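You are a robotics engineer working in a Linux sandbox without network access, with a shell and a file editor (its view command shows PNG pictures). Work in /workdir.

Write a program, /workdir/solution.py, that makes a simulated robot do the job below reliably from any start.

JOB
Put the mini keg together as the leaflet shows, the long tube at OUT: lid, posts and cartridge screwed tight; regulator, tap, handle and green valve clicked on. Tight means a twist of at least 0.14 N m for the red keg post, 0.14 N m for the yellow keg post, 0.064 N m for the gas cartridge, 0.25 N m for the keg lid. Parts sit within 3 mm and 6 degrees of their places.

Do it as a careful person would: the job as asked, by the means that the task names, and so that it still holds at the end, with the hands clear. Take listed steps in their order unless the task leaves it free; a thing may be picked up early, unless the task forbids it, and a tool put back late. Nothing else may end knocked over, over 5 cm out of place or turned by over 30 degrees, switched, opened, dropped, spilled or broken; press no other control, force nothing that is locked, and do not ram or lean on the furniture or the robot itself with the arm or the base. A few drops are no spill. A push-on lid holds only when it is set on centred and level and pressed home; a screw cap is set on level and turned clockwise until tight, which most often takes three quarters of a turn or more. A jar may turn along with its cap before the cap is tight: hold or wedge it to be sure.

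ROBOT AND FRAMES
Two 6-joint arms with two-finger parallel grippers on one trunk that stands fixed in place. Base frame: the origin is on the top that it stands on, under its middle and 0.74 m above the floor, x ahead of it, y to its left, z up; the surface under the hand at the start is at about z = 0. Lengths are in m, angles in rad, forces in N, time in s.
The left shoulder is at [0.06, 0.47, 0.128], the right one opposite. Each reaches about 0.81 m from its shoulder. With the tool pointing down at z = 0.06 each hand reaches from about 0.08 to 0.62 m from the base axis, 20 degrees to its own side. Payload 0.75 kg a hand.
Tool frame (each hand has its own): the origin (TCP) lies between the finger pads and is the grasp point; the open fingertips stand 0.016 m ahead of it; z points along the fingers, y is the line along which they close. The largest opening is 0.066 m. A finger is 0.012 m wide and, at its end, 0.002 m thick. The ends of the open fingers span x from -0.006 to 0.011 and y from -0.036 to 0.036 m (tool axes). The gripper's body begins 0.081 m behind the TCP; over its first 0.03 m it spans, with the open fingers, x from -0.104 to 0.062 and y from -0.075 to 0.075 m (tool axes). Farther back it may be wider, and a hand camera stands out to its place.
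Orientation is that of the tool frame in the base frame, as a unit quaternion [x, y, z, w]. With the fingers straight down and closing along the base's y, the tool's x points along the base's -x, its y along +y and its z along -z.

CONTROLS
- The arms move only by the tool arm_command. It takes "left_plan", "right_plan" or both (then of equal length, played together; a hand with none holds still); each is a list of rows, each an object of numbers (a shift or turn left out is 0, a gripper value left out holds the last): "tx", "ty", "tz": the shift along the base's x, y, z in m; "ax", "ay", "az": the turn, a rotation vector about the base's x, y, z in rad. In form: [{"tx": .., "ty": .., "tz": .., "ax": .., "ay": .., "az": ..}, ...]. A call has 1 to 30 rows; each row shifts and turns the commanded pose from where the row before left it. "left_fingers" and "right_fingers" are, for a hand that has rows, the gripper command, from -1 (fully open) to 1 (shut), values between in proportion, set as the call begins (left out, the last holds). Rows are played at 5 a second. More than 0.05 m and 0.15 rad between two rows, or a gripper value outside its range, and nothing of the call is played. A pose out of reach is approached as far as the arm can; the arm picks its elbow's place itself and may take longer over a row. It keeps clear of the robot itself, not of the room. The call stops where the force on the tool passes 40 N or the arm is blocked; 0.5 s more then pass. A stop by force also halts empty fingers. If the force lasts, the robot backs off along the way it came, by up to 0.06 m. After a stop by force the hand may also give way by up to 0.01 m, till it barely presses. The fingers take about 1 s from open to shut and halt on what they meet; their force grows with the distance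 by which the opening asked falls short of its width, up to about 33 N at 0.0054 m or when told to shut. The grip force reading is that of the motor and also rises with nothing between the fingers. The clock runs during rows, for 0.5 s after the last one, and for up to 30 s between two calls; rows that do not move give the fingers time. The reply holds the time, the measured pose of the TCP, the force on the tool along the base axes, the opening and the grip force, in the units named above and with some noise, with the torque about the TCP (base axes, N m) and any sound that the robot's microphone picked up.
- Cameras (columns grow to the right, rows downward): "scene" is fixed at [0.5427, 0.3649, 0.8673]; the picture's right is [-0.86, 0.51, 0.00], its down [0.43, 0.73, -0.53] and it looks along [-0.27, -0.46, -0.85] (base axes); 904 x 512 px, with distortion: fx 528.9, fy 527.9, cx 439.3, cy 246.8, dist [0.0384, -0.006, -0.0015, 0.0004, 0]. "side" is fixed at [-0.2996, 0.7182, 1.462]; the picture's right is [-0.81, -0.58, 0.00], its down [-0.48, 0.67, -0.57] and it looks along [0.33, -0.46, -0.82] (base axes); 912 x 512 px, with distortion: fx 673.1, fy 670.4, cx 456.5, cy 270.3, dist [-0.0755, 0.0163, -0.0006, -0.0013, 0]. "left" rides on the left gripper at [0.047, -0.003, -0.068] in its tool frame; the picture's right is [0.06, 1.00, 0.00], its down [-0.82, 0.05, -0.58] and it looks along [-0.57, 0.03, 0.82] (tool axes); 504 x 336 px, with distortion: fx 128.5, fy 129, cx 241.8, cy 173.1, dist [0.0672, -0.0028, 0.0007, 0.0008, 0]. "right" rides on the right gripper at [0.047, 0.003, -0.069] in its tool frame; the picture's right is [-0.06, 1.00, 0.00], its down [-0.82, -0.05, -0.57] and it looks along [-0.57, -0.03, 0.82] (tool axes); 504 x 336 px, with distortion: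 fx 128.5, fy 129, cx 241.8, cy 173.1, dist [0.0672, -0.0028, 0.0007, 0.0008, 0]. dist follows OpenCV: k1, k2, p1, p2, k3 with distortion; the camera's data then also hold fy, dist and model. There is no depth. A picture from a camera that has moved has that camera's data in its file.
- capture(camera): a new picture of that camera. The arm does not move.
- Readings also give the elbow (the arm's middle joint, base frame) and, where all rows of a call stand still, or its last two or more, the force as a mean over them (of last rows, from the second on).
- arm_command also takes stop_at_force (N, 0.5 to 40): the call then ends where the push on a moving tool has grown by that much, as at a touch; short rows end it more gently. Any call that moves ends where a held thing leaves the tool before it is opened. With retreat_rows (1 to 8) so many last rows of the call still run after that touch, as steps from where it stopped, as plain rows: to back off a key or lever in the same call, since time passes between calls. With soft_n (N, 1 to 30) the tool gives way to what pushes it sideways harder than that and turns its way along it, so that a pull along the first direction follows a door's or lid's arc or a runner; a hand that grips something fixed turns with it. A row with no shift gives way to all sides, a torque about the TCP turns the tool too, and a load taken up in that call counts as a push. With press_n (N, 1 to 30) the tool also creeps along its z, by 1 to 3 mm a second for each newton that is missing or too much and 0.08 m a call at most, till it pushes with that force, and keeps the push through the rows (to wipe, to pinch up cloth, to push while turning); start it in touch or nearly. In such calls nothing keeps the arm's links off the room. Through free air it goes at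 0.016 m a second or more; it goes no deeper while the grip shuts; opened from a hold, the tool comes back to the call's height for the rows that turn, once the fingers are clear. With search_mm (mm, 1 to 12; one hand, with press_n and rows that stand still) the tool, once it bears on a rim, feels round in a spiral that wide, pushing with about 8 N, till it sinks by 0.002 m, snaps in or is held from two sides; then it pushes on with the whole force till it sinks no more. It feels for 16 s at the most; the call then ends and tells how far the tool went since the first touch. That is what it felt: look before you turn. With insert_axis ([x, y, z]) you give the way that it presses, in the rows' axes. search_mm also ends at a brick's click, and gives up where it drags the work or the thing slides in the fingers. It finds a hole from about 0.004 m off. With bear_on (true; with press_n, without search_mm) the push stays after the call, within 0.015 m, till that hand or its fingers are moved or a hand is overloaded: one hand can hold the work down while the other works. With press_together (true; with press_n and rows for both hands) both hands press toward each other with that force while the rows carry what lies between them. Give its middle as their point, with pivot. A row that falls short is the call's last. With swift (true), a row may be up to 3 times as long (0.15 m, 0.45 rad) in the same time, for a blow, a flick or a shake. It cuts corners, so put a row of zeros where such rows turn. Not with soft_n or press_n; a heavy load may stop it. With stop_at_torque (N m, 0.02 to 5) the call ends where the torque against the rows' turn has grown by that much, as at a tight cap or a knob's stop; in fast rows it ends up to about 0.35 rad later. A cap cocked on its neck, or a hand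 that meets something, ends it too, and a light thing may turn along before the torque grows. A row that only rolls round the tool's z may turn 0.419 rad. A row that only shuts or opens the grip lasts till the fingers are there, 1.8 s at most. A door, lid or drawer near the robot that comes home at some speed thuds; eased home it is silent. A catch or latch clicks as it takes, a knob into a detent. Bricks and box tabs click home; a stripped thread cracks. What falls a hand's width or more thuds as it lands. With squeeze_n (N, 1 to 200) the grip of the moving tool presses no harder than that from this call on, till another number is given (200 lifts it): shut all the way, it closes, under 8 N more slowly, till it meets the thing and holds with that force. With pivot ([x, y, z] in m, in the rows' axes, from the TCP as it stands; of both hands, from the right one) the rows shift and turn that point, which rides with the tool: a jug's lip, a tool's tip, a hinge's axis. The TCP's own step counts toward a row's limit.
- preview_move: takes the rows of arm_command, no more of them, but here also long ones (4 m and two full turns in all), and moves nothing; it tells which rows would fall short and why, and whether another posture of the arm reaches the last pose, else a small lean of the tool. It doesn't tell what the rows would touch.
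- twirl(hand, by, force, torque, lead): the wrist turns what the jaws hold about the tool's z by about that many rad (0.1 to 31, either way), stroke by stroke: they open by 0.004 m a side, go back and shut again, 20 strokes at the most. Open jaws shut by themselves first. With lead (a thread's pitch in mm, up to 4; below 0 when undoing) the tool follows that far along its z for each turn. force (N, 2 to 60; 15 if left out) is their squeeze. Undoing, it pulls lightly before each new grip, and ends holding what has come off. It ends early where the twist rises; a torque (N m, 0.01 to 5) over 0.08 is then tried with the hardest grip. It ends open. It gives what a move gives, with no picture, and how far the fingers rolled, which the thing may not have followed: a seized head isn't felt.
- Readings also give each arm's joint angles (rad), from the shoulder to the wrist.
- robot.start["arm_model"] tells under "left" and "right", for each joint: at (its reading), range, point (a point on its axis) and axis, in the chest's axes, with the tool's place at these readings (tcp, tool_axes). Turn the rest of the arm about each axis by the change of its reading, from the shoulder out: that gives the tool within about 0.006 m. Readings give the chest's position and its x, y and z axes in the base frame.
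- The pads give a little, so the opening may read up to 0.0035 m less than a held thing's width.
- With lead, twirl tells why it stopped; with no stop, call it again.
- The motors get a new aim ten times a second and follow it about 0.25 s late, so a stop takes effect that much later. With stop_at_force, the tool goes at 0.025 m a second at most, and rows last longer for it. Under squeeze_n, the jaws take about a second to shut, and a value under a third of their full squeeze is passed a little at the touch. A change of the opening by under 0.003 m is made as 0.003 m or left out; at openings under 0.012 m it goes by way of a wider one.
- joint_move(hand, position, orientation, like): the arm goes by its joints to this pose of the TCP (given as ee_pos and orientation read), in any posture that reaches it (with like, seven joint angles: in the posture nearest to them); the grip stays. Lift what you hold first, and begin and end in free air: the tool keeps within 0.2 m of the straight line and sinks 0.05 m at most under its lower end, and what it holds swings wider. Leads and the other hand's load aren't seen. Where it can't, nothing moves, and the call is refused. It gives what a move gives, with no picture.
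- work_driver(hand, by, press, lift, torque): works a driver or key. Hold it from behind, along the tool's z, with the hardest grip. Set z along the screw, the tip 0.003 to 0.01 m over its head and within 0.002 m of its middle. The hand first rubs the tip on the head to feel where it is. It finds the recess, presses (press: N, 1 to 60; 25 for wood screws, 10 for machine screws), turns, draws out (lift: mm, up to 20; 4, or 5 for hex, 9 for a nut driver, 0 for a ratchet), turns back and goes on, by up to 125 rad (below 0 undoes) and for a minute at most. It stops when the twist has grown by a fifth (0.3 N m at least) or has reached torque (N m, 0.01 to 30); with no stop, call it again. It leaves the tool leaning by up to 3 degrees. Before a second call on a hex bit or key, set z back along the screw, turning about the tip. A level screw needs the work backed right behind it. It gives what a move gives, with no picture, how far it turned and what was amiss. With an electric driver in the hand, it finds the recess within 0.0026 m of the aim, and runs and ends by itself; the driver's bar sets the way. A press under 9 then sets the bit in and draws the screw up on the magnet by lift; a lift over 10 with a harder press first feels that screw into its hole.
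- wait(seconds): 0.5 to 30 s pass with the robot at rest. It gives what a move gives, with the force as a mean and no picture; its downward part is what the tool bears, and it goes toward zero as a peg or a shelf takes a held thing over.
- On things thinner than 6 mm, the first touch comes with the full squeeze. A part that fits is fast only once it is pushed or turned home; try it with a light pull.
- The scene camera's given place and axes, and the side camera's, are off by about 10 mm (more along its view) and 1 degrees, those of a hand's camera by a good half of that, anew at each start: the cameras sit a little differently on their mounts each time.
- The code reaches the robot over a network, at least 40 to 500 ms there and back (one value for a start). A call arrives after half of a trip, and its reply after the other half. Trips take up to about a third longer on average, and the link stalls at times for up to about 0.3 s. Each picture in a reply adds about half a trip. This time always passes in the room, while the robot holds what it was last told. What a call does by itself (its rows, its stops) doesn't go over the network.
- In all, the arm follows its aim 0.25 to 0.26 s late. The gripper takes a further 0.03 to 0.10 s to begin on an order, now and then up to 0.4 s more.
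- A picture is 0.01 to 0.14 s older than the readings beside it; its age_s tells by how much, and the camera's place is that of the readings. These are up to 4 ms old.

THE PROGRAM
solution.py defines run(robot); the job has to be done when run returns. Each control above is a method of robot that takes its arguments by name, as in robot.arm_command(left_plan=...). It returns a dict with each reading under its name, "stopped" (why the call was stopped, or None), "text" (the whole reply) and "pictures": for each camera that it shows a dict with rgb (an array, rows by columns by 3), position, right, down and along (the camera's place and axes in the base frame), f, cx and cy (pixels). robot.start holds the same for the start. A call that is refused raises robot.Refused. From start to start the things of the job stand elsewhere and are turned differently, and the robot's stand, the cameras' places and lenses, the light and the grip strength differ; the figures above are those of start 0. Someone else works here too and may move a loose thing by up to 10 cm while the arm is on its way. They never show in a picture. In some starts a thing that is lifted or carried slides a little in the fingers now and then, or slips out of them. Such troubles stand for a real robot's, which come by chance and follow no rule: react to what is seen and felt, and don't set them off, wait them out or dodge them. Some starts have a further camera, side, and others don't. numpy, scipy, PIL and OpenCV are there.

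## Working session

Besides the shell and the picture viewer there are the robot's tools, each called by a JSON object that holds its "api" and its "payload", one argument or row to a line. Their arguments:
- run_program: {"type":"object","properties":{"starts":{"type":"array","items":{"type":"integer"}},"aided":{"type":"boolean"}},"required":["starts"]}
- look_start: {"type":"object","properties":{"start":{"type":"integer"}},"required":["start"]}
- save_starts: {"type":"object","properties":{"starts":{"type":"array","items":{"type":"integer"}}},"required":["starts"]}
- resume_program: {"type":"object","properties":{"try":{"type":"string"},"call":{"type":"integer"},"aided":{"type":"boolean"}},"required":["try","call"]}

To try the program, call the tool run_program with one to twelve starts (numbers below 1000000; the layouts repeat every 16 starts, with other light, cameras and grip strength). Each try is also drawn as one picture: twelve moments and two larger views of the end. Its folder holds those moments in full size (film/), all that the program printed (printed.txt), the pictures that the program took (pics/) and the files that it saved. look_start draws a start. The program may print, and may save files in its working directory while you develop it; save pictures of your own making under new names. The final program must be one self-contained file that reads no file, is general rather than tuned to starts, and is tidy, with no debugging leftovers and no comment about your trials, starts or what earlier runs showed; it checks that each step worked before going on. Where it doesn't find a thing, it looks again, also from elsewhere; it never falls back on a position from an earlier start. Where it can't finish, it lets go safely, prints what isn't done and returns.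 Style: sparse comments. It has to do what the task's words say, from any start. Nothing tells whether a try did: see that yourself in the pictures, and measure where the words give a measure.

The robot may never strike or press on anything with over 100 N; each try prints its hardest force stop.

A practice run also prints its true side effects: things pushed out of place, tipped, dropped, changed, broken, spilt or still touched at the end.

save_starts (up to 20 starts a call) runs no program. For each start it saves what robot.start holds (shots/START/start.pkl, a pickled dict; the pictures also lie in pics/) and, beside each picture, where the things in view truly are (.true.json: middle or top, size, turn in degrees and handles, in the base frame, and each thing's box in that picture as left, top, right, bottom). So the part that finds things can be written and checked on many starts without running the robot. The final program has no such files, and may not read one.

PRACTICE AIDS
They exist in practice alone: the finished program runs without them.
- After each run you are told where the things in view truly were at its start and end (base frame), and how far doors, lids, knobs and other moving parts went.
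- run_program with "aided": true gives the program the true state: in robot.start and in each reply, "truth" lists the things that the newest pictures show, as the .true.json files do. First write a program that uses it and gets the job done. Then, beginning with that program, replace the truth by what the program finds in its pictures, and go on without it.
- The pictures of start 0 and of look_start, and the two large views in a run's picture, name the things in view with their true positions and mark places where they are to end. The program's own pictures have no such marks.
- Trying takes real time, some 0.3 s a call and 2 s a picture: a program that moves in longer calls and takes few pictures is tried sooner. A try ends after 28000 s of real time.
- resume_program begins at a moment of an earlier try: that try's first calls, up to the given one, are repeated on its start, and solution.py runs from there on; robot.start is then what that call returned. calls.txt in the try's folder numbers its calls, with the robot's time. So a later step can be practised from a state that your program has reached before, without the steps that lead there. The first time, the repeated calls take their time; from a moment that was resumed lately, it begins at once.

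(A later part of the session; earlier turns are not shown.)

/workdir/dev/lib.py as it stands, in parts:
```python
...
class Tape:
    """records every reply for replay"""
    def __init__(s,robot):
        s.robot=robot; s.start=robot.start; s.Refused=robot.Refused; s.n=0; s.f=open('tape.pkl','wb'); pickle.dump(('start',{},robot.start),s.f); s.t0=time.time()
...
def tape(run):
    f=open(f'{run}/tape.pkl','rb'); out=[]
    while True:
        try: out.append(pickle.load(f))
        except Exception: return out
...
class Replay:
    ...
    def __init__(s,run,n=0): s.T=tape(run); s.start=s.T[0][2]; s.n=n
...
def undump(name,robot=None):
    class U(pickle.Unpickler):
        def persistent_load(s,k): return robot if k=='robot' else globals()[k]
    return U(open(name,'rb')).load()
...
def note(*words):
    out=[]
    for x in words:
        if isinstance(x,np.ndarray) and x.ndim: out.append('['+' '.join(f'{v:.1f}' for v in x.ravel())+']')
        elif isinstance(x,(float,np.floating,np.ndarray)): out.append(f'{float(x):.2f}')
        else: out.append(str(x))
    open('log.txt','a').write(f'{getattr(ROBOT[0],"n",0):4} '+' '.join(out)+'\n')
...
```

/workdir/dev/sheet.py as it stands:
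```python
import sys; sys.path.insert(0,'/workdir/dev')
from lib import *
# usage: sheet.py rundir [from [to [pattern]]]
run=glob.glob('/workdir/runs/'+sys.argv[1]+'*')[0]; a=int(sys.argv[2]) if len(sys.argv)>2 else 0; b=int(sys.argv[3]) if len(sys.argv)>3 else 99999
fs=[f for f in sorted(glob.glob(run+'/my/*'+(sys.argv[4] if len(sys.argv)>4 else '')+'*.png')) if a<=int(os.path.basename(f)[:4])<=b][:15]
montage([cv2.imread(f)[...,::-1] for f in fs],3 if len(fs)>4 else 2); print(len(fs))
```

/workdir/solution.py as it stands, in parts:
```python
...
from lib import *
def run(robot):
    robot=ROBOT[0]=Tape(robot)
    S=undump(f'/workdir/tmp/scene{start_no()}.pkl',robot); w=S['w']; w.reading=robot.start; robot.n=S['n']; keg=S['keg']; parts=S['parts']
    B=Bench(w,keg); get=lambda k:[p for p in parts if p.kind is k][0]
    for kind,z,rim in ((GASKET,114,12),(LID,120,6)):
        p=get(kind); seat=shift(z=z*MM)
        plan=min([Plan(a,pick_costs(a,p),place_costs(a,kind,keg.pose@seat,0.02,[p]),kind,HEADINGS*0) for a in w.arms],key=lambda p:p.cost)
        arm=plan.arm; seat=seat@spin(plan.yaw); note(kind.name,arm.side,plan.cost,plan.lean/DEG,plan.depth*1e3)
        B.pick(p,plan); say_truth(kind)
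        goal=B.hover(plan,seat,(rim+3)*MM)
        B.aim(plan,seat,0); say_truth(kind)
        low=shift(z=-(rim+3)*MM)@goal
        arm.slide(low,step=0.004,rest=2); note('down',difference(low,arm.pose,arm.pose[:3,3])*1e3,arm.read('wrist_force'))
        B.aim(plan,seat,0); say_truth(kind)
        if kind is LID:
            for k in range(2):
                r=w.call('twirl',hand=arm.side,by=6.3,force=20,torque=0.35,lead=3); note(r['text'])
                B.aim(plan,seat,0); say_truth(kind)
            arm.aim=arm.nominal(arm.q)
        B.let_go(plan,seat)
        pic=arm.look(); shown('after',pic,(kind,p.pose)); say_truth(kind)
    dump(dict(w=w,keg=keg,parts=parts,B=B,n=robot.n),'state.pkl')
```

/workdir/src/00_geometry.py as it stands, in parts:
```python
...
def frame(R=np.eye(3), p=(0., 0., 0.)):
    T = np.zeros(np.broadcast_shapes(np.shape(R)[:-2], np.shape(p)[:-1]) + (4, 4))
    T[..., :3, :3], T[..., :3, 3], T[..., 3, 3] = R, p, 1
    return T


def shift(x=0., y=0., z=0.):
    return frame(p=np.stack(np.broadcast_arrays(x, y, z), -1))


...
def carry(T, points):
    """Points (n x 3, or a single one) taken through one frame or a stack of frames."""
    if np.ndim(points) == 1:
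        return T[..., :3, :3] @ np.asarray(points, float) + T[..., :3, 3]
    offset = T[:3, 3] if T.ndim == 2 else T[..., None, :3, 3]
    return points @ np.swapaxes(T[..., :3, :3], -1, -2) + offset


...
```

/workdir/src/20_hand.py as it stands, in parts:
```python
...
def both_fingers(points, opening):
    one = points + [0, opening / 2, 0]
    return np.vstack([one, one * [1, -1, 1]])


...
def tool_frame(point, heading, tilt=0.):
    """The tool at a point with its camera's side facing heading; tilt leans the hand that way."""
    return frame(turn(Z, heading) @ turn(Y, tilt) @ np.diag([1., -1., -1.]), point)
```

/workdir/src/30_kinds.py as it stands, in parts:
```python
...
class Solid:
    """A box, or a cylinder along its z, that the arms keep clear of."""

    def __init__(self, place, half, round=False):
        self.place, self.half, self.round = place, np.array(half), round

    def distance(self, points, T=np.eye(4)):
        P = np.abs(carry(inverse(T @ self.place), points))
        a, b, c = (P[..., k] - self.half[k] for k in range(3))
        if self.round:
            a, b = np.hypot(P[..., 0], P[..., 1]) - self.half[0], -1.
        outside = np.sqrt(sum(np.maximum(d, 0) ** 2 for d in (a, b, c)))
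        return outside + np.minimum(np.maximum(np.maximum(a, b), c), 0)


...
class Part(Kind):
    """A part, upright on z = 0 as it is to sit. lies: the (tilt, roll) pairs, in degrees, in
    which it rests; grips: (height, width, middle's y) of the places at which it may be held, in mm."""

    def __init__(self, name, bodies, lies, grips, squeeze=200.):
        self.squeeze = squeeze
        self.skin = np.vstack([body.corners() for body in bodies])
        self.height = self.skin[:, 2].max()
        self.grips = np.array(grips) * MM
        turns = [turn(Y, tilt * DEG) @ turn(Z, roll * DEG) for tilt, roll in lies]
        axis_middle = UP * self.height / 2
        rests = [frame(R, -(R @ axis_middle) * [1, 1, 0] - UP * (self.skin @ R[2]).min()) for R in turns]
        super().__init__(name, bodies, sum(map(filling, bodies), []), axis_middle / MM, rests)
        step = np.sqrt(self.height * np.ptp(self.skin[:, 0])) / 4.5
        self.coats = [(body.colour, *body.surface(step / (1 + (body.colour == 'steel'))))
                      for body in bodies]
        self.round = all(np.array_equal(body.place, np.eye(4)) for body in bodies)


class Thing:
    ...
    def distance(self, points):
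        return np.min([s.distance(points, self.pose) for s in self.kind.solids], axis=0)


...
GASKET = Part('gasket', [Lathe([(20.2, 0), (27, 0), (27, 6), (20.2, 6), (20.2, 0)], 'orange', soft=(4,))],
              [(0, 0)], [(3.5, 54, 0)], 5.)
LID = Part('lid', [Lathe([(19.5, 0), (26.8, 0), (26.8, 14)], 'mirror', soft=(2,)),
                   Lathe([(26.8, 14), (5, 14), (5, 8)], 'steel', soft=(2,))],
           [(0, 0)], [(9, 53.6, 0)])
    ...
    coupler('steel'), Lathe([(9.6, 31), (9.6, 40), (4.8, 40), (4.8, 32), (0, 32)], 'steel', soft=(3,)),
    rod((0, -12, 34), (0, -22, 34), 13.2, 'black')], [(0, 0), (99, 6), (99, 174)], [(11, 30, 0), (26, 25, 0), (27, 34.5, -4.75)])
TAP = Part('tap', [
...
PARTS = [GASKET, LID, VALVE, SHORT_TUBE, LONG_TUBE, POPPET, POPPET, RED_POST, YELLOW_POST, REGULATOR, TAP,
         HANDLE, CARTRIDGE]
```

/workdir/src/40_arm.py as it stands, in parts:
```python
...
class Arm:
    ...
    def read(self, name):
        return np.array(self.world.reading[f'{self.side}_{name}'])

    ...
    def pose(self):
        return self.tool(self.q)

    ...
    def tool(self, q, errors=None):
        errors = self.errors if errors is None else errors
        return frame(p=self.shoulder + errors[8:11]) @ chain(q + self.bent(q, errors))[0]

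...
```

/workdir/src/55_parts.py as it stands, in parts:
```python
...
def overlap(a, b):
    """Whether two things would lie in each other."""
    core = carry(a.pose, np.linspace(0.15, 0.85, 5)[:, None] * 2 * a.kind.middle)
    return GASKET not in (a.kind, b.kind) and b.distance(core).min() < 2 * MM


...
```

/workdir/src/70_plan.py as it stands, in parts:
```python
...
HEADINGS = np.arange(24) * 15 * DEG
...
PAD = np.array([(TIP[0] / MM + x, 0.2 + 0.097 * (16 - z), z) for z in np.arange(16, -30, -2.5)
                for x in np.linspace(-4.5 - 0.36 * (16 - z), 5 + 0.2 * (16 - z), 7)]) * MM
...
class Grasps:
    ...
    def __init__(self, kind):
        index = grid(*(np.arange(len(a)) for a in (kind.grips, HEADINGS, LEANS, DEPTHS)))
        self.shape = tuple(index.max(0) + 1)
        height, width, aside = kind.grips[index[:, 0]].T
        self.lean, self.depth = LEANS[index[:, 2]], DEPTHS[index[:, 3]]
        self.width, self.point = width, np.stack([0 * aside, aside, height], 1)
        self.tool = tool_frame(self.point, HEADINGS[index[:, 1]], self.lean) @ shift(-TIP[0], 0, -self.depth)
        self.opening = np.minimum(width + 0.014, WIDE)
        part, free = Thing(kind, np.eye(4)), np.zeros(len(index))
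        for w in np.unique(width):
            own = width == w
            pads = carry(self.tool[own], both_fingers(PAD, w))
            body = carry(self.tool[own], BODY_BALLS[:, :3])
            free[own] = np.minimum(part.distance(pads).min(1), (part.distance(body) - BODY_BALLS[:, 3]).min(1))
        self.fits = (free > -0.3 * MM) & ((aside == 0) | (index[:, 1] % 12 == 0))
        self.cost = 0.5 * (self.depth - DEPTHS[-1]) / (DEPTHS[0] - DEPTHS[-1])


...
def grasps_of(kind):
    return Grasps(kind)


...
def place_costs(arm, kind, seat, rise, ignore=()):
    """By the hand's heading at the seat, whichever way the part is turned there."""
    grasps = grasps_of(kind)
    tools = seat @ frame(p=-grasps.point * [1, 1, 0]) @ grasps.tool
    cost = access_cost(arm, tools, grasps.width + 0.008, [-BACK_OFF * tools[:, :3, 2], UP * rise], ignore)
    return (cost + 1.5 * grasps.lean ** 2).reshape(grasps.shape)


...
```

{"api": "resume_program", "payload": {
  "try": "010_start24",
  "call": 90,
  "aided": true
}}

```text
start 24: the program crashed; ended at 169 s after 0 calls; force stops 0; side effects: none; picture: runs/011_start24/film.png
truly, at the start (base frame, m): mini keg middle [0.298, -0.06, 0.063], turned -90.0 degrees; short dip tube middle [0.382, 0.252, 0.018], turned 178.0 degrees; long dip tube middle [0.398, 0.204, 0.057], turned -90.0 degrees; poppet valve middle [0.455, 0.159, 0.013], turned -173.0 degrees; poppet valve middle [0.22, 0.249, 0.013], turned -154.0 degrees; lid gasket middle [0.111, -0.182, 0.003], turned 105.0 degrees; keg lid middle [0.403, -0.304, 0.007], turned -91.0 degrees; relief valve middle [0.42, -0.031, 0.009], turned 125.0 degrees; red keg post middle [0.33, 0.116, 0.013], turned -22.0 degrees; yellow keg post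 middle [0.175, -0.091, 0.013], turned 109.0 degrees; gas regulator middle [0.279, 0.265, 0.014], turned 32.0 degrees; tap coupler middle [0.401, -0.401, 0.01], turned -153.0 degrees; tap handle middle [0.234, -0.264, 0.011], turned -38.0 degrees; gas cartridge middle [0.132, 0.214, 0.009], turned 161.0 degrees; valve block middle [0.428, -0.2, 0.008], turned -90.0 degrees; cartridge block middle [0.218, 0.15, 0.015], turned -90.0 degrees
truly, at the end (base frame, m): mini keg middle [0.298, -0.06, 0.063], turned -90.0 degrees; short dip tube middle [0.382, 0.252, 0.018], turned 178.0 degrees; long dip tube middle [0.398, 0.204, 0.057], turned -90.0 degrees; poppet valve middle [0.455, 0.159, 0.013], turned -173.0 degrees; poppet valve middle [0.22, 0.249, 0.013], turned -154.0 degrees; lid gasket middle [0.111, -0.182, 0.003], turned 105.0 degrees; keg lid middle [0.403, -0.304, 0.007], turned -91.0 degrees; relief valve middle [0.42, -0.031, 0.009], turned 125.0 degrees; red keg post middle [0.33, 0.116, 0.013], turned -22.0 degrees; yellow keg post middle [0.175, -0.091, 0.013], turned 109.0 degrees; gas regulator middle [0.279, 0.265, 0.014], turned 32.0 degrees; tap coupler middle [0.401, -0.401, 0.01], turned -153.0 degrees; tap handle middle [0.234, -0.264, 0.011], turned -38.0 degrees; gas cartridge middle [0.132, 0.214, 0.009], turned 161.0 degrees; white lead middle [0.329, 0.384, 0.003]; white plug middle [0.309, 0.481, 0.006], turned -180.0 degrees
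Traceback (most recent call last):
  File "solution.py", line 11, in run
    B.pick(p,plan); say_truth(kind)
    ~~~~~~^^^^^^^^
  File "/workdir/src/80_handle.py", line 52, in pick
    arm.travel(arm.solve(goal @ shift(z=-BACK_OFF)), 2, plan.opening)
    ~~~~~~~~~~^^^^^^^^^^^^^^^^^^^^^^^^^^^^^^^^^^^^^^^^^^^^^^^^^^^^^^^
  File "/workdir/src/40_arm.py", line 179, in travel
    self.follow(path, rest, opening=opening)
    ~~~~~~~~~~~^^^^^^^^^^^^^^^^^^^^^^^^^^^^^
  File "/workdir/src/40_arm.py", line 131, in follow
    stopped = self.send(self.nominal(np.array(aims + aims[-1:] * rest)), **options)
  File "/workdir/src/40_arm.py", line 117, in send
    reply = self.world.call('arm_command', **{f'{self.side}_plan': rows[first:first + 30]},
  File "/workdir/src/40_arm.py", line 286, in call
    reply = getattr(self.robot, control)(**arguments)
            ~~~~~~~^^^^^^^^^^^^^^^^^^^^^
AttributeError: 'NoneType' object has no attribute 'arm_command'
```

```bash
cd /workdir; sed -i "s/w.reading=robot.start;/w.reading=robot.start; w.robot=robot;/" solution.py
```

```text
(no output)
```

{"api": "resume_program", "payload": {
  "try": "010_start24",
  "call": 90,
  "aided": true
}}

```text
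start 24: the program crashed; ended at 191 s after 12 calls; force stops 0; side effects: none; picture: runs/012_start24/film.png
truly, at the start (base frame, m): mini keg middle [0.298, -0.06, 0.063], turned -90.0 degrees; short dip tube middle [0.382, 0.252, 0.018], turned 178.0 degrees; long dip tube middle [0.398, 0.204, 0.057], turned -90.0 degrees; poppet valve middle [0.455, 0.159, 0.013], turned -173.0 degrees; poppet valve middle [0.22, 0.249, 0.013], turned -154.0 degrees; lid gasket middle [0.111, -0.182, 0.003], turned 105.0 degrees; keg lid middle [0.403, -0.304, 0.007], turned -91.0 degrees; relief valve middle [0.42, -0.031, 0.009], turned 125.0 degrees; red keg post middle [0.33, 0.116, 0.013], turned -22.0 degrees; yellow keg post middle [0.175, -0.091, 0.013], turned 109.0 degrees; gas regulator middle [0.279, 0.265, 0.014], turned 32.0 degrees; tap coupler middle [0.401, -0.401, 0.01], turned -153.0 degrees; tap handle middle [0.234, -0.264, 0.011], turned -38.0 degrees; gas cartridge middle [0.132, 0.214, 0.009], turned 161.0 degrees; valve block middle [0.428, -0.2, 0.008], turned -90.0 degrees; cartridge block middle [0.218, 0.15, 0.015], turned -90.0 degrees
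truly, at the end (base frame, m): mini keg middle [0.298, -0.06, 0.063], turned -90.0 degrees; short dip tube middle [0.382, 0.252, 0.018], turned 178.0 degrees; long dip tube middle [0.398, 0.204, 0.057], turned -90.0 degrees; poppet valve middle [0.455, 0.159, 0.013], turned -173.0 degrees; poppet valve middle [0.22, 0.249, 0.013], turned -154.0 degrees; lid gasket middle [0.224, -0.087, 0.115], turned 65.0 degrees; keg lid middle [0.403, -0.304, 0.007], turned -91.0 degrees; relief valve middle [0.42, -0.031, 0.009], turned 125.0 degrees; red keg post middle [0.33, 0.116, 0.013], turned -22.0 degrees; yellow keg post middle [0.175, -0.091, 0.013], turned 109.0 degrees; gas regulator middle [0.279, 0.265, 0.014], turned 32.0 degrees; tap coupler middle [0.401, -0.401, 0.01], turned -153.0 degrees; tap handle middle [0.234, -0.264, 0.011], turned -38.0 degrees; gas cartridge middle [0.132, 0.214, 0.009], turned 161.0 degrees; valve block middle [0.428, -0.2, 0.008], turned -90.0 degrees; cartridge block middle [0.218, 0.15, 0.015], turned -90.0 degrees
  [stop] 102 arm_command stopped in row 17 (right hand): the held thing left the tool; the commanded pose is now the measured one
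Traceback (most recent call last):
  File "solution.py", line 12, in run
    goal=B.hover(plan,seat,(rim+3)*MM)
  File "/workdir/src/80_handle.py", line 90, in hover
    arm.travel(arm.solve(self.keg.pose @ seat @ shift(z=height + 0.012) @ inverse(arm.grip)), 2)
    ~~~~~~~~~~^^^^^^^^^^^^^^^^^^^^^^^^^^^^^^^^^^^^^^^^^^^^^^^^^^^^^^^^^^^^^^^^^^^^^^^^^^^^^^^^^^
  File "/workdir/src/40_arm.py", line 179, in travel
    self.follow(path, rest, opening=opening)
    ~~~~~~~~~~~^^^^^^^^^^^^^^^^^^^^^^^^^^^^^
  File "/workdir/src/40_arm.py", line 133, in follow
    raise Stopped(stopped)
lib.Stopped: stopped in row 17 (right hand): the held thing left the tool; the commanded pose is now the measured one
```

```bash
cd /workdir; cat runs/012*/log.txt; python3 dev/sheet.py 012
```

```text
  90 gasket right 2.11 0.00 13.50
  92 pick fit 0.84 [0.3 -0.0 -0.5 0.6 0.1 0.3]
  94 pick fit 0.84 [0.1 -0.1 0.1 1.2 0.5 0.5]
  99 shut [0.2 -0.5 -0.9 -2.1 2.9 -1.2] 30.30 54.00 3.50
 101 held 0.18 30.30 [-0.4 0.1 0.7 2.7 29.6 -0.1]
 101 TRUTH gasket [122.0 -187.0 36.0] yaw 106.00 tilt 0 keg [298.0 -60.0 63.0] -90.00 0 
3
```

View /workdir/tmp/a.png

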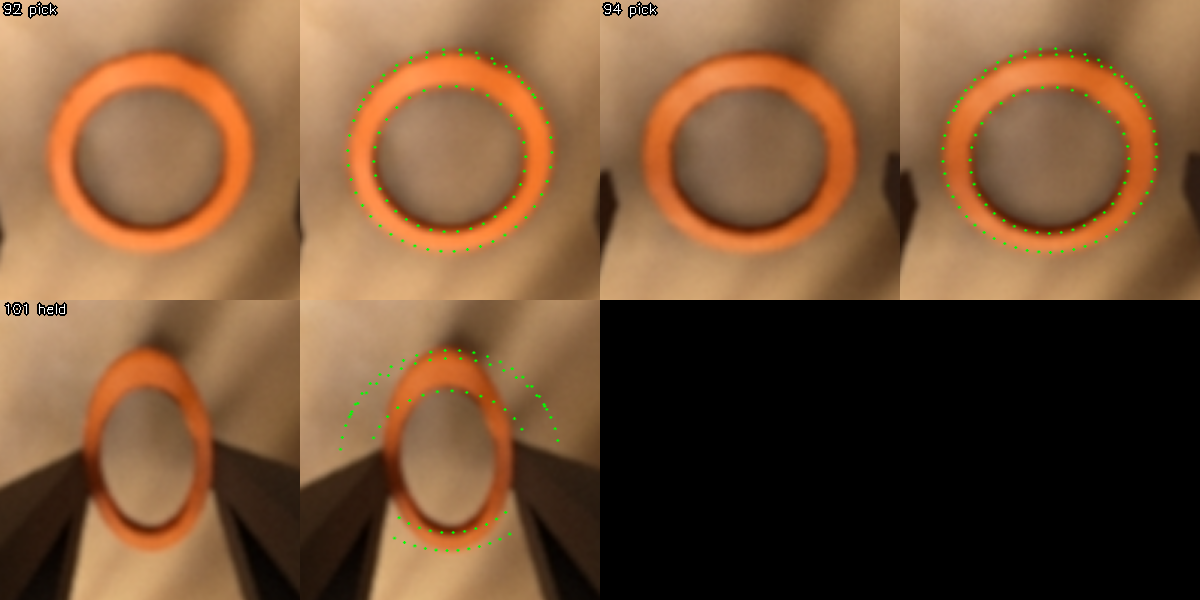

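```bash
cd /workdir; python3 - <<'E'
s=open('src/30_kinds.py').read()
s=s.replace('''    def __init__(self, place, half, round=False):
        self.place, self.half, self.round = place, np.array(half), round
''','''    def __init__(self, place, half, round=False, bore=-1.):
        self.place, self.half, self.round, self.bore = place, np.array(half), round, bore
''')
s=s.replace('''            a, b = np.hypot(P[..., 0], P[..., 1]) - self.half[0], -1.
''','''            radius = np.hypot(P[..., 0], P[..., 1])
            a, b = radius - self.half[0], self.bore - radius
''')
s=s.replace("[(3.5, 54, 0)], 5.)","[(4.5, 6.8, 23.6), (4.5, 6.8, -23.6)], 15.)\nGASKET.solids[0].bore = 20.2 * MM")
s=s.replace("(27, 34.5, -4.75)]","(27, 34.5, -4.75), (27, 34.5, 4.75)]")
s=s.replace("(height, width, middle's y) of the places at which it may be held, in mm.","(height, width, the hand's shift along its y) of its grips, in mm.")
open('src/30_kinds.py','w').write(s)
s=open('src/70_plan.py').read()
a=s.index("        self.width, self.point = width"); b=s.index("        self.cost = 0.5")
s=s[:a]+'''        heading = HEADINGS[index[:, 1]]
        self.width, self.opening = width, np.minimum(width + 0.014, WIDE)
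        self.point = np.stack([aside * np.sin(heading), -aside * np.cos(heading), height], 1)
        self.tool = tool_frame(self.point, heading, self.lean) @ shift(-TIP[0], 0, -self.depth)
        part, self.fits = Thing(kind, np.eye(4)), np.zeros(len(index), bool)
        for w in np.unique(width):
            tools = self.tool[width == w]
            gaps = part.distance(carry(tools, both_fingers(PAD, w))).reshape(len(tools), 2, -1).min(2)
            clear = (part.distance(carry(tools, BODY_BALLS[:, :3])) > BODY_BALLS[:, 3]).all(1)
            self.fits[width == w] = ((gaps > -0.3 * MM) & (gaps < 1.2 * MM)).all(1) & clear
'''+s[b:]
s=s.replace("seat @ frame(p=-grasps.point * [1, 1, 0]) @ grasps.tool","seat @ grasps.tool")
open('src/70_plan.py','w').write(s)
s=open('src/55_parts.py').read()
s=s.replace("return GASKET not in (a.kind, b.kind) and b.distance","return a.kind is not GASKET and b.distance")
open('src/55_parts.py','w').write(s)
s=open('solution.py').read()
s=s.replace("((GASKET,114,12),(LID,120,6))","((GASKET,114,12,11),(LID,120,6,0))").replace("for kind,z,rim in","for kind,z,rim,lift in")
s=s.replace("keg.pose@seat,0.02","keg.pose@seat@shift(z=lift*MM),0.02").replace("z=-(rim+3)*MM","z=-(rim+3-lift)*MM")
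open('solution.py','w').write(s)
E
python3 -c "
import sys; sys.path.insert(0,'dev')
from lib import *
for k in dict.fromkeys(PARTS):
    g=grasps_of(k); print(k.name, g.fits.reshape(g.shape).sum((1,2,3)), g.shape)"
```

```text
gasket [0 0] (np.int64(2), np.int64(24), np.int64(21), np.int64(3))
lid [1512] (np.int64(1), np.int64(24), np.int64(21), np.int64(3))
green valve [1512] (np.int64(1), np.int64(24), np.int64(21), np.int64(3))
short tube [1512  864] (np.int64(2), np.int64(24), np.int64(21), np.int64(3))
long tube [1512  864] (np.int64(2), np.int64(24), np.int64(21), np.int64(3))
poppet [1512] (np.int64(1), np.int64(24), np.int64(21), np.int64(3))
red post [1512 1512] (np.int64(2), np.int64(24), np.int64(21), np.int64(3))
yellow post [1512 1512] (np.int64(2), np.int64(24), np.int64(21), np.int64(3))
regulator [646 276  84  84] (np.int64(4), np.int64(24), np.int64(21), np.int64(3))
tap [948 680] (np.int64(2), np.int64(24), np.int64(21), np.int64(3))
handle [1512] (np.int64(1), np.int64(24), np.int64(21), np.int64(3))
cartridge [1512 1512] (np.int64(2), np.int64(24), np.int64(21), np.int64(3))
```

{"api": "resume_program", "payload": {
  "try": "010_start24",
  "call": 90,
  "aided": true
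}}

```text
start 24: the program crashed; ended at 169 s after 0 calls; force stops 0; side effects: none; picture: runs/013_start24/film.png
truly, at the start (base frame, m): mini keg middle [0.298, -0.06, 0.063], turned -90.0 degrees; short dip tube middle [0.382, 0.252, 0.018], turned 178.0 degrees; long dip tube middle [0.398, 0.204, 0.057], turned -90.0 degrees; poppet valve middle [0.455, 0.159, 0.013], turned -173.0 degrees; poppet valve middle [0.22, 0.249, 0.013], turned -154.0 degrees; lid gasket middle [0.111, -0.182, 0.003], turned 105.0 degrees; keg lid middle [0.403, -0.304, 0.007], turned -91.0 degrees; relief valve middle [0.42, -0.031, 0.009], turned 125.0 degrees; red keg post middle [0.33, 0.116, 0.013], turned -22.0 degrees; yellow keg post middle [0.175, -0.091, 0.013], turned 109.0 degrees; gas regulator middle [0.279, 0.265, 0.014], turned 32.0 degrees; tap coupler middle [0.401, -0.401, 0.01], turned -153.0 degrees; tap handle middle [0.234, -0.264, 0.011], turned -38.0 degrees; gas cartridge middle [0.132, 0.214, 0.009], turned 161.0 degrees; valve block middle [0.428, -0.2, 0.008], turned -90.0 degrees; cartridge block middle [0.218, 0.15, 0.015], turned -90.0 degrees
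truly, at the end (base frame, m): mini keg middle [0.298, -0.06, 0.063], turned -90.0 degrees; short dip tube middle [0.382, 0.252, 0.018], turned 178.0 degrees; long dip tube middle [0.398, 0.204, 0.057], turned -90.0 degrees; poppet valve middle [0.455, 0.159, 0.013], turned -173.0 degrees; poppet valve middle [0.22, 0.249, 0.013], turned -154.0 degrees; lid gasket middle [0.111, -0.182, 0.003], turned 105.0 degrees; keg lid middle [0.403, -0.304, 0.007], turned -91.0 degrees; relief valve middle [0.42, -0.031, 0.009], turned 125.0 degrees; red keg post middle [0.33, 0.116, 0.013], turned -22.0 degrees; yellow keg post middle [0.175, -0.091, 0.013], turned 109.0 degrees; gas regulator middle [0.279, 0.265, 0.014], turned 32.0 degrees; tap coupler middle [0.401, -0.401, 0.01], turned -153.0 degrees; tap handle middle [0.234, -0.264, 0.011], turned -38.0 degrees; gas cartridge middle [0.132, 0.214, 0.009], turned 161.0 degrees; white lead middle [0.329, 0.384, 0.003]; white plug middle [0.309, 0.481, 0.006], turned -180.0 degrees
Traceback (most recent call last):
  File "solution.py", line 9, in run
    plan=min([Plan(a,pick_costs(a,p),place_costs(a,kind,keg.pose@seat@shift(z=lift*MM),0.02,[p]),kind,HEADINGS*0) for a in w.arms],key=lambda p:p.cost)
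                                     ~~~~~~~~~~~^^^^^^^^^^^^^^^^^^^^^^^^^^^^^^^^^^^^^^^^^^^^^^^^
  File "/workdir/src/70_plan.py", line 75, in place_costs
    cost = access_cost(arm, tools, grasps.width + 0.008, [-BACK_OFF * tools[:, :3, 2], UP * rise], ignore)
  File "/workdir/src/70_plan.py", line 54, in access_cost
    near, far = (arm.world.room(centres[:, :, k], radii[k], arm, ignore).min(0) for k in (tips, ~tips))
    ^^^^^^^^^
  File "/workdir/src/70_plan.py", line 54, in <genexpr>
    near, far = (arm.world.room(centres[:, :, k], radii[k], arm, ignore).min(0) for k in (tips, ~tips))
                 ~~~~~~~~~~~~~~^^^^^^^^^^^^^^^^^^^^^^^^^^^^^^^^^^^^^^^^^
  File "/workdir/src/40_arm.py", line 302, in room
    least = np.minimum(least, solid.distance(centres, thing.pose) - radii)
                              ~~~~~~~~~~~~~~^^^^^^^^^^^^^^^^^^^^^
  File "/workdir/src/30_kinds.py", line 14, in distance
    a, b = radius - self.half[0], self.bore - radius
                                  ^^^^^^^^^
AttributeError: 'Solid' object has no attribute 'bore'
```

```bash
cd /workdir; cat runs/013*/log.txt; python3 dev/sheet.py 013
```

```text
cat: 'runs/013*/log.txt': No such file or directory
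Traceback (most recent call last):
  File "/workdir/dev/sheet.py", line 6, in <module>
    montage([cv2.imread(f)[...,::-1] for f in fs],3 if len(fs)>4 else 2); print(len(fs))
    ~~~~~~~^^^^^^^^^^^^^^^^^^^^^^^^^^^^^^^^^^^^^^^^^^^^^^^^^^^^^^^^^^^^^
  File "/workdir/dev/lib.py", line 8, in montage
    h=max(i.shape[0] for i in ims); w=max(i.shape[1] for i in ims)
ValueError: max() iterable argument is empty
```

View /workdir/tmp/a.png

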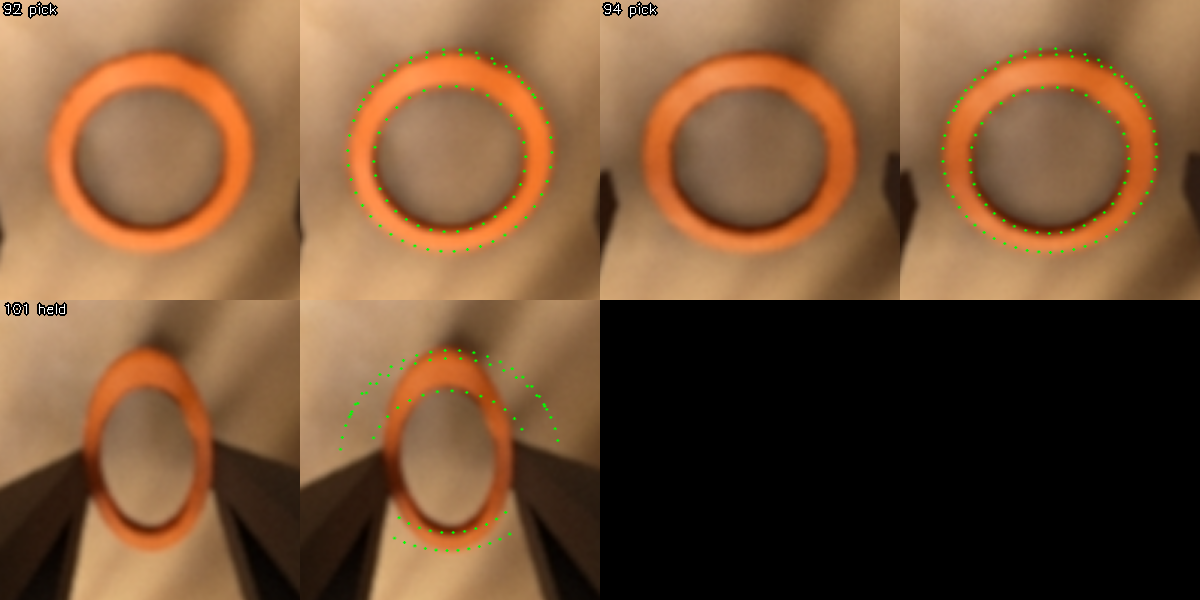

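```bash
cd /workdir; sed -i "s/(4.5, 6.8, 23.6), (4.5, 6.8, -23.6)/(4.5, 7.6, 23.2), (4.5, 7.6, -23.2)/" src/30_kinds.py
cat >> dev/lib.py <<'E'
Solid.bore=-1.
def guarded(f):
    def run(robot):
        robot=ROBOT[0]=Tape(robot)
        try: f(robot)
        except Exception as e:
            import traceback; note(traceback.format_exc()[-900:]); print('EXC',repr(e)[:150])
    return run
def resumed(robot,path):
    S=undump(path,robot); w=S['w']; w.reading=robot.start; w.robot=robot; robot.n=S['n']; return S
E
python3 - <<'E'
s=open('/workdir/solution.py').read()
s=s.replace("def run(robot):\n    robot=ROBOT[0]=Tape(robot)\n","@guarded\ndef run(robot):\n")
open('/workdir/solution.py','w').write(s)
E
python3 -c "
import sys; sys.path.insert(0,'dev')
from lib import *
g=grasps_of(GASKET); print(g.fits.reshape(g.shape).sum((0,1,3)))"
```

```text
[  0   0   0   0   0   0  48  96 144 144 144 144 144 144 144  96   0   0   0   0   0]
```

{"api": "resume_program", "payload": {
  "try": "010_start24",
  "call": 90,
  "aided": true
}}

```text
start 24: the program ran to its end; ended at 214 s after 34 calls; force stops 0; side effects: none; picture: runs/014_start24/film.png
truly, at the start (base frame, m): mini keg middle [0.298, -0.06, 0.063], turned -90.0 degrees; short dip tube middle [0.382, 0.252, 0.018], turned 178.0 degrees; long dip tube middle [0.398, 0.204, 0.057], turned -90.0 degrees; poppet valve middle [0.455, 0.159, 0.013], turned -173.0 degrees; poppet valve middle [0.22, 0.249, 0.013], turned -154.0 degrees; lid gasket middle [0.111, -0.182, 0.003], turned 105.0 degrees; keg lid middle [0.403, -0.304, 0.007], turned -91.0 degrees; relief valve middle [0.42, -0.031, 0.009], turned 125.0 degrees; red keg post middle [0.33, 0.116, 0.013], turned -22.0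 degrees; yellow keg post middle [0.175, -0.091, 0.013], turned 109.0 degrees; gas regulator middle [0.279, 0.265, 0.014], turned 32.0 degrees; tap coupler middle [0.401, -0.401, 0.01], turned -153.0 degrees; tap handle middle [0.234, -0.264, 0.011], turned -38.0 degrees; gas cartridge middle [0.132, 0.214, 0.009], turned 161.0 degrees; valve block middle [0.428, -0.2, 0.008], turned -90.0 degrees; cartridge block middle [0.218, 0.15, 0.015], turned -90.0 degrees
truly, at the end (base frame, m): mini keg middle [0.298, -0.06, 0.063], turned -90.0 degrees; short dip tube middle [0.382, 0.252, 0.018], turned 178.0 degrees; long dip tube middle [0.398, 0.204, 0.057], turned -90.0 degrees; poppet valve middle [0.455, 0.159, 0.013], turned -173.0 degrees; poppet valve middle [0.22, 0.249, 0.013], turned -154.0 degrees; lid gasket middle [0.298, -0.06, 0.115], turned 135.0 degrees; keg lid middle [0.401, -0.302, 0.007], turned -91.0 degrees; relief valve middle [0.42, -0.031, 0.009], turned 125.0 degrees; red keg post middle [0.33, 0.116, 0.013], turned -22.0 degrees; yellow keg post middle [0.175, -0.091, 0.013], turned 109.0 degrees; gas regulator middle [0.279, 0.265, 0.014], turned 32.0 degrees; tap coupler middle [0.401, -0.401, 0.01], turned -153.0 degrees; tap handle middle [0.234, -0.264, 0.011], turned -38.0 degrees; gas cartridge middle [0.132, 0.214, 0.009], turned 161.0 degrees; valve block middle [0.428, -0.2, 0.008], turned -90.0 degrees; keg leaflet middle [0.587, -0.06, 0.133], turned -90.0 degrees
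  [stop] 124 arm_command stopped in row 7 (right hand): the held thing left the tool; the commanded pose is now the measured one
EXC Stopped('stopped in row 7 (right hand): the held thing left the tool; the commanded pose is now the measured one')
```

```bash
cd /workdir; cat runs/014*/log.txt; python3 dev/sheet.py 014
```

```text
  90 gasket right 1.94 0.00 13.50
  92 pick fit 0.76 [0.3 -0.6 -0.4 -0.5 -0.0 -0.3]
  94 pick fit 0.74 [-0.0 -0.1 -0.3 -1.0 -0.3 -0.2]
  97 shut [0.4 0.5 -0.7 1.3 2.7 -4.6] 5.10 7.60 32.40
  99 held 0.56 5.40 [-0.5 -0.2 0.2 -2.2 -48.4 -3.9]
  99 TRUTH gasket [122.0 -188.0 36.0] yaw 105.00 tilt 0 keg [298.0 -60.0 63.0] -90.00 0 
 101 load 0.57 [-0.3 -0.2 -0.1 -5.8 -13.0 -2.4] [0.6 0.4 1.0 21.7 31.3 27.3]
 101 keg 0.66 [0.2 0.2 -0.0 -2.2 2.0 -4.8] [0.1 0.2 0.3 4.8 4.7 3.3]
 103 load 0.60 [-0.0 0.0 0.3 21.0 -39.6 1.7] [0.6 0.4 1.0 22.7 33.0 27.3]
 103 keg 0.67 [0.1 0.1 0.1 1.9 3.3 -1.5] [0.1 0.1 0.2 3.7 4.3 3.0]
 108 hover [-0.7 -0.6 0.2 14.1 -4.9 -9.1]
 109 load 0.63 [-0.0 -0.1 0.1 7.1 -20.9 0.6] [0.6 0.4 1.0 24.2 33.7 27.3]
 109 keg 0.65 [0.3 -0.1 -0.0 -1.0 2.2 4.2] [0.1 0.2 0.2 3.9 4.2 3.3]
 109 TRUTH gasket [-1.0 1.0 131.0] yaw 135.00 tilt 6 keg [298.0 -60.0 63.0] -90.00 0 
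 110 down [0.9 -0.4 0.3 1.0 3.3 -2.7] [4.7 7.6 0.9]
 111 load 0.69 [-0.1 -0.0 0.3 13.1 -14.4 0.2] [0.6 0.4 0.9 23.7 33.2 27.3]
 111 keg 0.63 [0.2 0.3 -0.0 -2.3 1.9 6.9] [0.1 0.2 0.2 3.7 3.8 3.2]
 111 TRUTH gasket [0.0 1.0 128.0] yaw 135.00 tilt 6 keg [298.0 -60.0 63.0] -90.00 0 
 114 TRUTH gasket [0.0 0.0 115.0] yaw 135.00 tilt 0 keg [298.0 -60.0 63.0] -90.00 0 
 114 lid right 0.28 0.00 11.00
 116 pick fit 0.66 [0.7 -0.5 -1.1 0.1 0.3 0.0]
 118 pick fit 0.63 [-0.0 -0.0 0.1 0.3 0.5 -0.1]
 123 shut [0.5 -0.4 -1.1 1.7 2.9 2.1] 53.40 53.60 32.90
 124 Traceback (most recent call last):
  File "/workdir/dev/lib.py", line 121, in run
    try: f(robot)
         ~^^^^^^^
  File "solution.py", line 11, in run
    B.pick(p,plan); say_truth(kind)
    ~~~~~~^^^^^^^^
  File "/workdir/src/80_handle.py", line 68, in pick
    arm.slide(shift(z=0.035) @ goal, rest=2)
    ~~~~~~~~~^^^^^^^^^^^^^^^^^^^^^^^^^^^^^^^
  File "/workdir/src/40_arm.py", line 149, in slide
    return self.follow(np.vstack([path[:-1], (path[-2:].mean(0) + path[-1]) / 2, path[-1]]), **options)
           ~~~~~~~~~~~^^^^^^^^^^^^^^^^^^^^^^^^^^^^^^^^^^^^^^^^^^^^^^^^^^^^^^^^^^^^^^^^^^^^^^^^^^^^^^^^^
  File "/workdir/src/40_arm.py", line 133, in follow
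    raise Stopped(stopped)
lib.Stopped: stopped in row 7 (right hand): the held thing left the tool; the commanded pose is now the measured one

10
```

View /workdir/tmp/a.png

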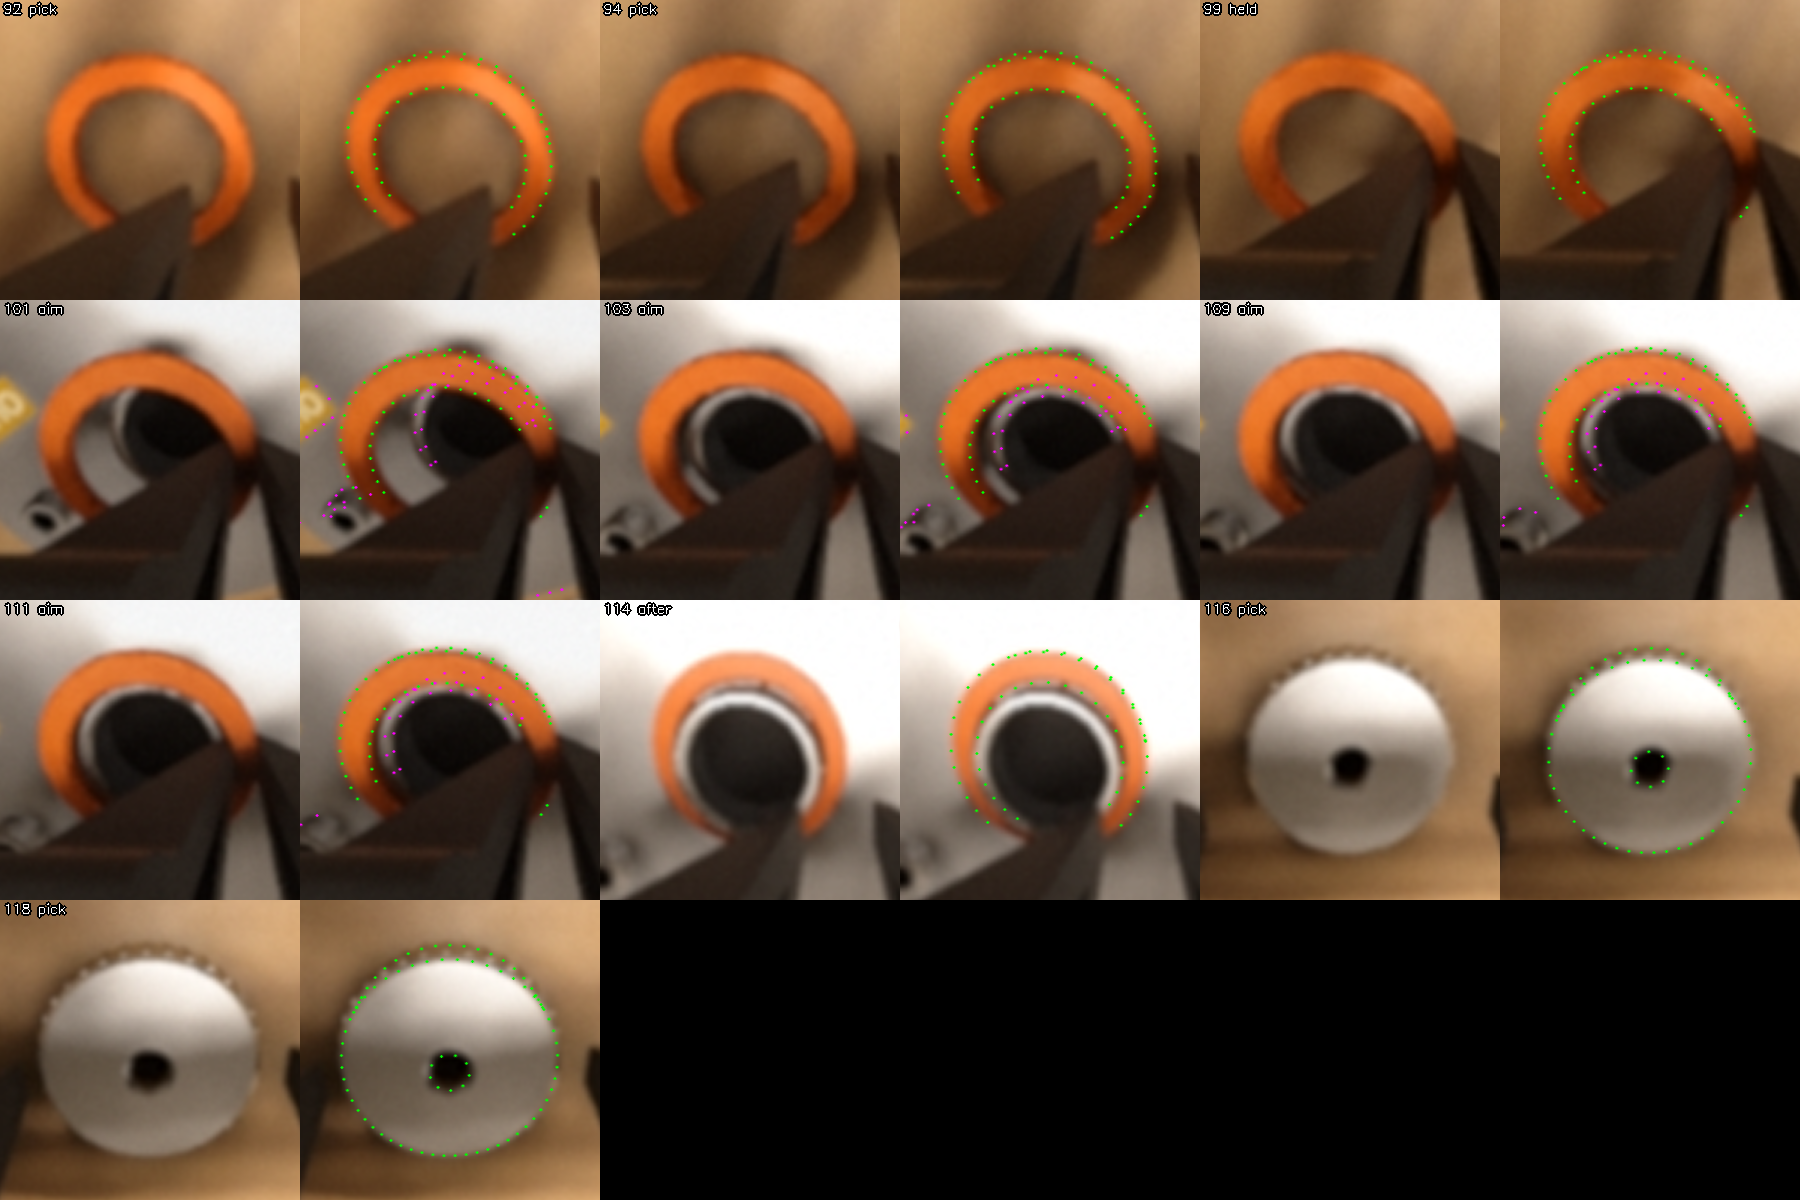

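```bash
cd /workdir; cat > dev/calls.py <<'E'
import sys; sys.path.insert(0,'/workdir/dev')
from lib import *
# usage: calls.py rundir first last   (numbers as in log.txt; base = n at resume)
run=glob.glob('/workdir/runs/'+sys.argv[1]+'*')[0]; T=tape(run); base=int(sys.argv[4]) if len(sys.argv)>4 else 0
for i in range(int(sys.argv[2])-base,min(int(sys.argv[3])-base+1,len(T))):
    n,k,r=T[i]
    if n=='capture': continue
    side='left' if 'left_plan' in k or k.get('hand')=='left' else 'right'
    kk={a:(len(b) if a.endswith('plan') else np.round(b,3).tolist() if not isinstance(b,str) else b) for a,b in k.items()}
    tot=np.sum([[x[c] for c in('tx','ty','tz','ax','ay','az')] for x in k[side+'_plan']],0)*1e3 if side+'_plan' in k else np.zeros(0)
    g=lambda x:np.array(r.get(f'{side}_{x}',0))
    print(i+base,n[:5],kk,tot.round(1),'t',r.get('clock'),'p',(g('ee_pos')*1e3).round(1),'F',g('wrist_force'),'M',g('torque'),'o',(g('opening')*1e3).round(1),g('grasp_force'),[l for l in r.get('text','').split('\n') if not l.startswith(('left_','right_','clock','chest'))])
E
python3 dev/calls.py 014 119 124 90
```

```text
119 arm_c {'right_plan': 2} [  1.7  -1.    4.4  -6.2 -11.3   3.4] t 206.7 p [ 406.1 -301.5   27.1] F [ 3.4  1.6 -0.8] M [-0.01  0.08 -0.04] o 65.7 0.1 ["right joints allow a turn about the tool's z of: [2.618, -3.316]"]
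120 arm_c {'right_plan': 5} [ -0.7  -0.8 -13.1   5.6  11.5  -3.1] t 208.3 p [ 405.9 -301.7   20.7] F [0.5 1.1 1.4] M [-0.08  0.09  0.04] o 65.7 0.1 ["right joints allow a turn about the tool's z of: [2.618, -3.316]"]
121 arm_c {'right_plan': 2} [  1.6   0.9   1.3  -6.4 -10.1   0.7] t 209.3 p [ 405.8 -302.8   19.9] F [-2.1 -1.  -0.2] M [ 0.07 -0.08  0.  ] o 65.7 0.1 ["right joints allow a turn about the tool's z of: [2.618, -3.491]"]
122 arm_c {'right_plan': 2} [ 1.1  1.9 -0.2  8.3 -0.8 -5.3] t 210.2 p [ 405.8 -301.4   19.3] F [-1.8  0.2  1.5] M [-0.07  0.05  0.02] o 65.7 0.1 ["right joints allow a turn about the tool's z of: [2.618, -3.491]"]
123 arm_c {'right_plan': 1, 'squeeze_n': 200.0, 'right_fingers': 1.0} [ 0. -0.  0.  0.  0.  0.] t 211.7 p [ 405.8 -301.3   19.3] F [-3.  -1.6  0.7] M [ 0.04 -0.12 -0.03] o 53.4 32.9 ["right joints allow a turn about the tool's z of: [2.618, -3.491]"]
124 arm_c {'right_plan': 8} [  1.   -0.9  44.1  10.4 -14.    5.3] t 214.0 p [ 405.4 -302.1   52.1] F [1.8 0.9 1.1] M [-0.01  0.11 -0.04] o 0.0 26.0 ["right joints allow a turn about the tool's z of: [2.618, -3.316]", 'stopped in row 7 (right hand): the held thing left the tool; the commanded pose is now the measured one']
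```

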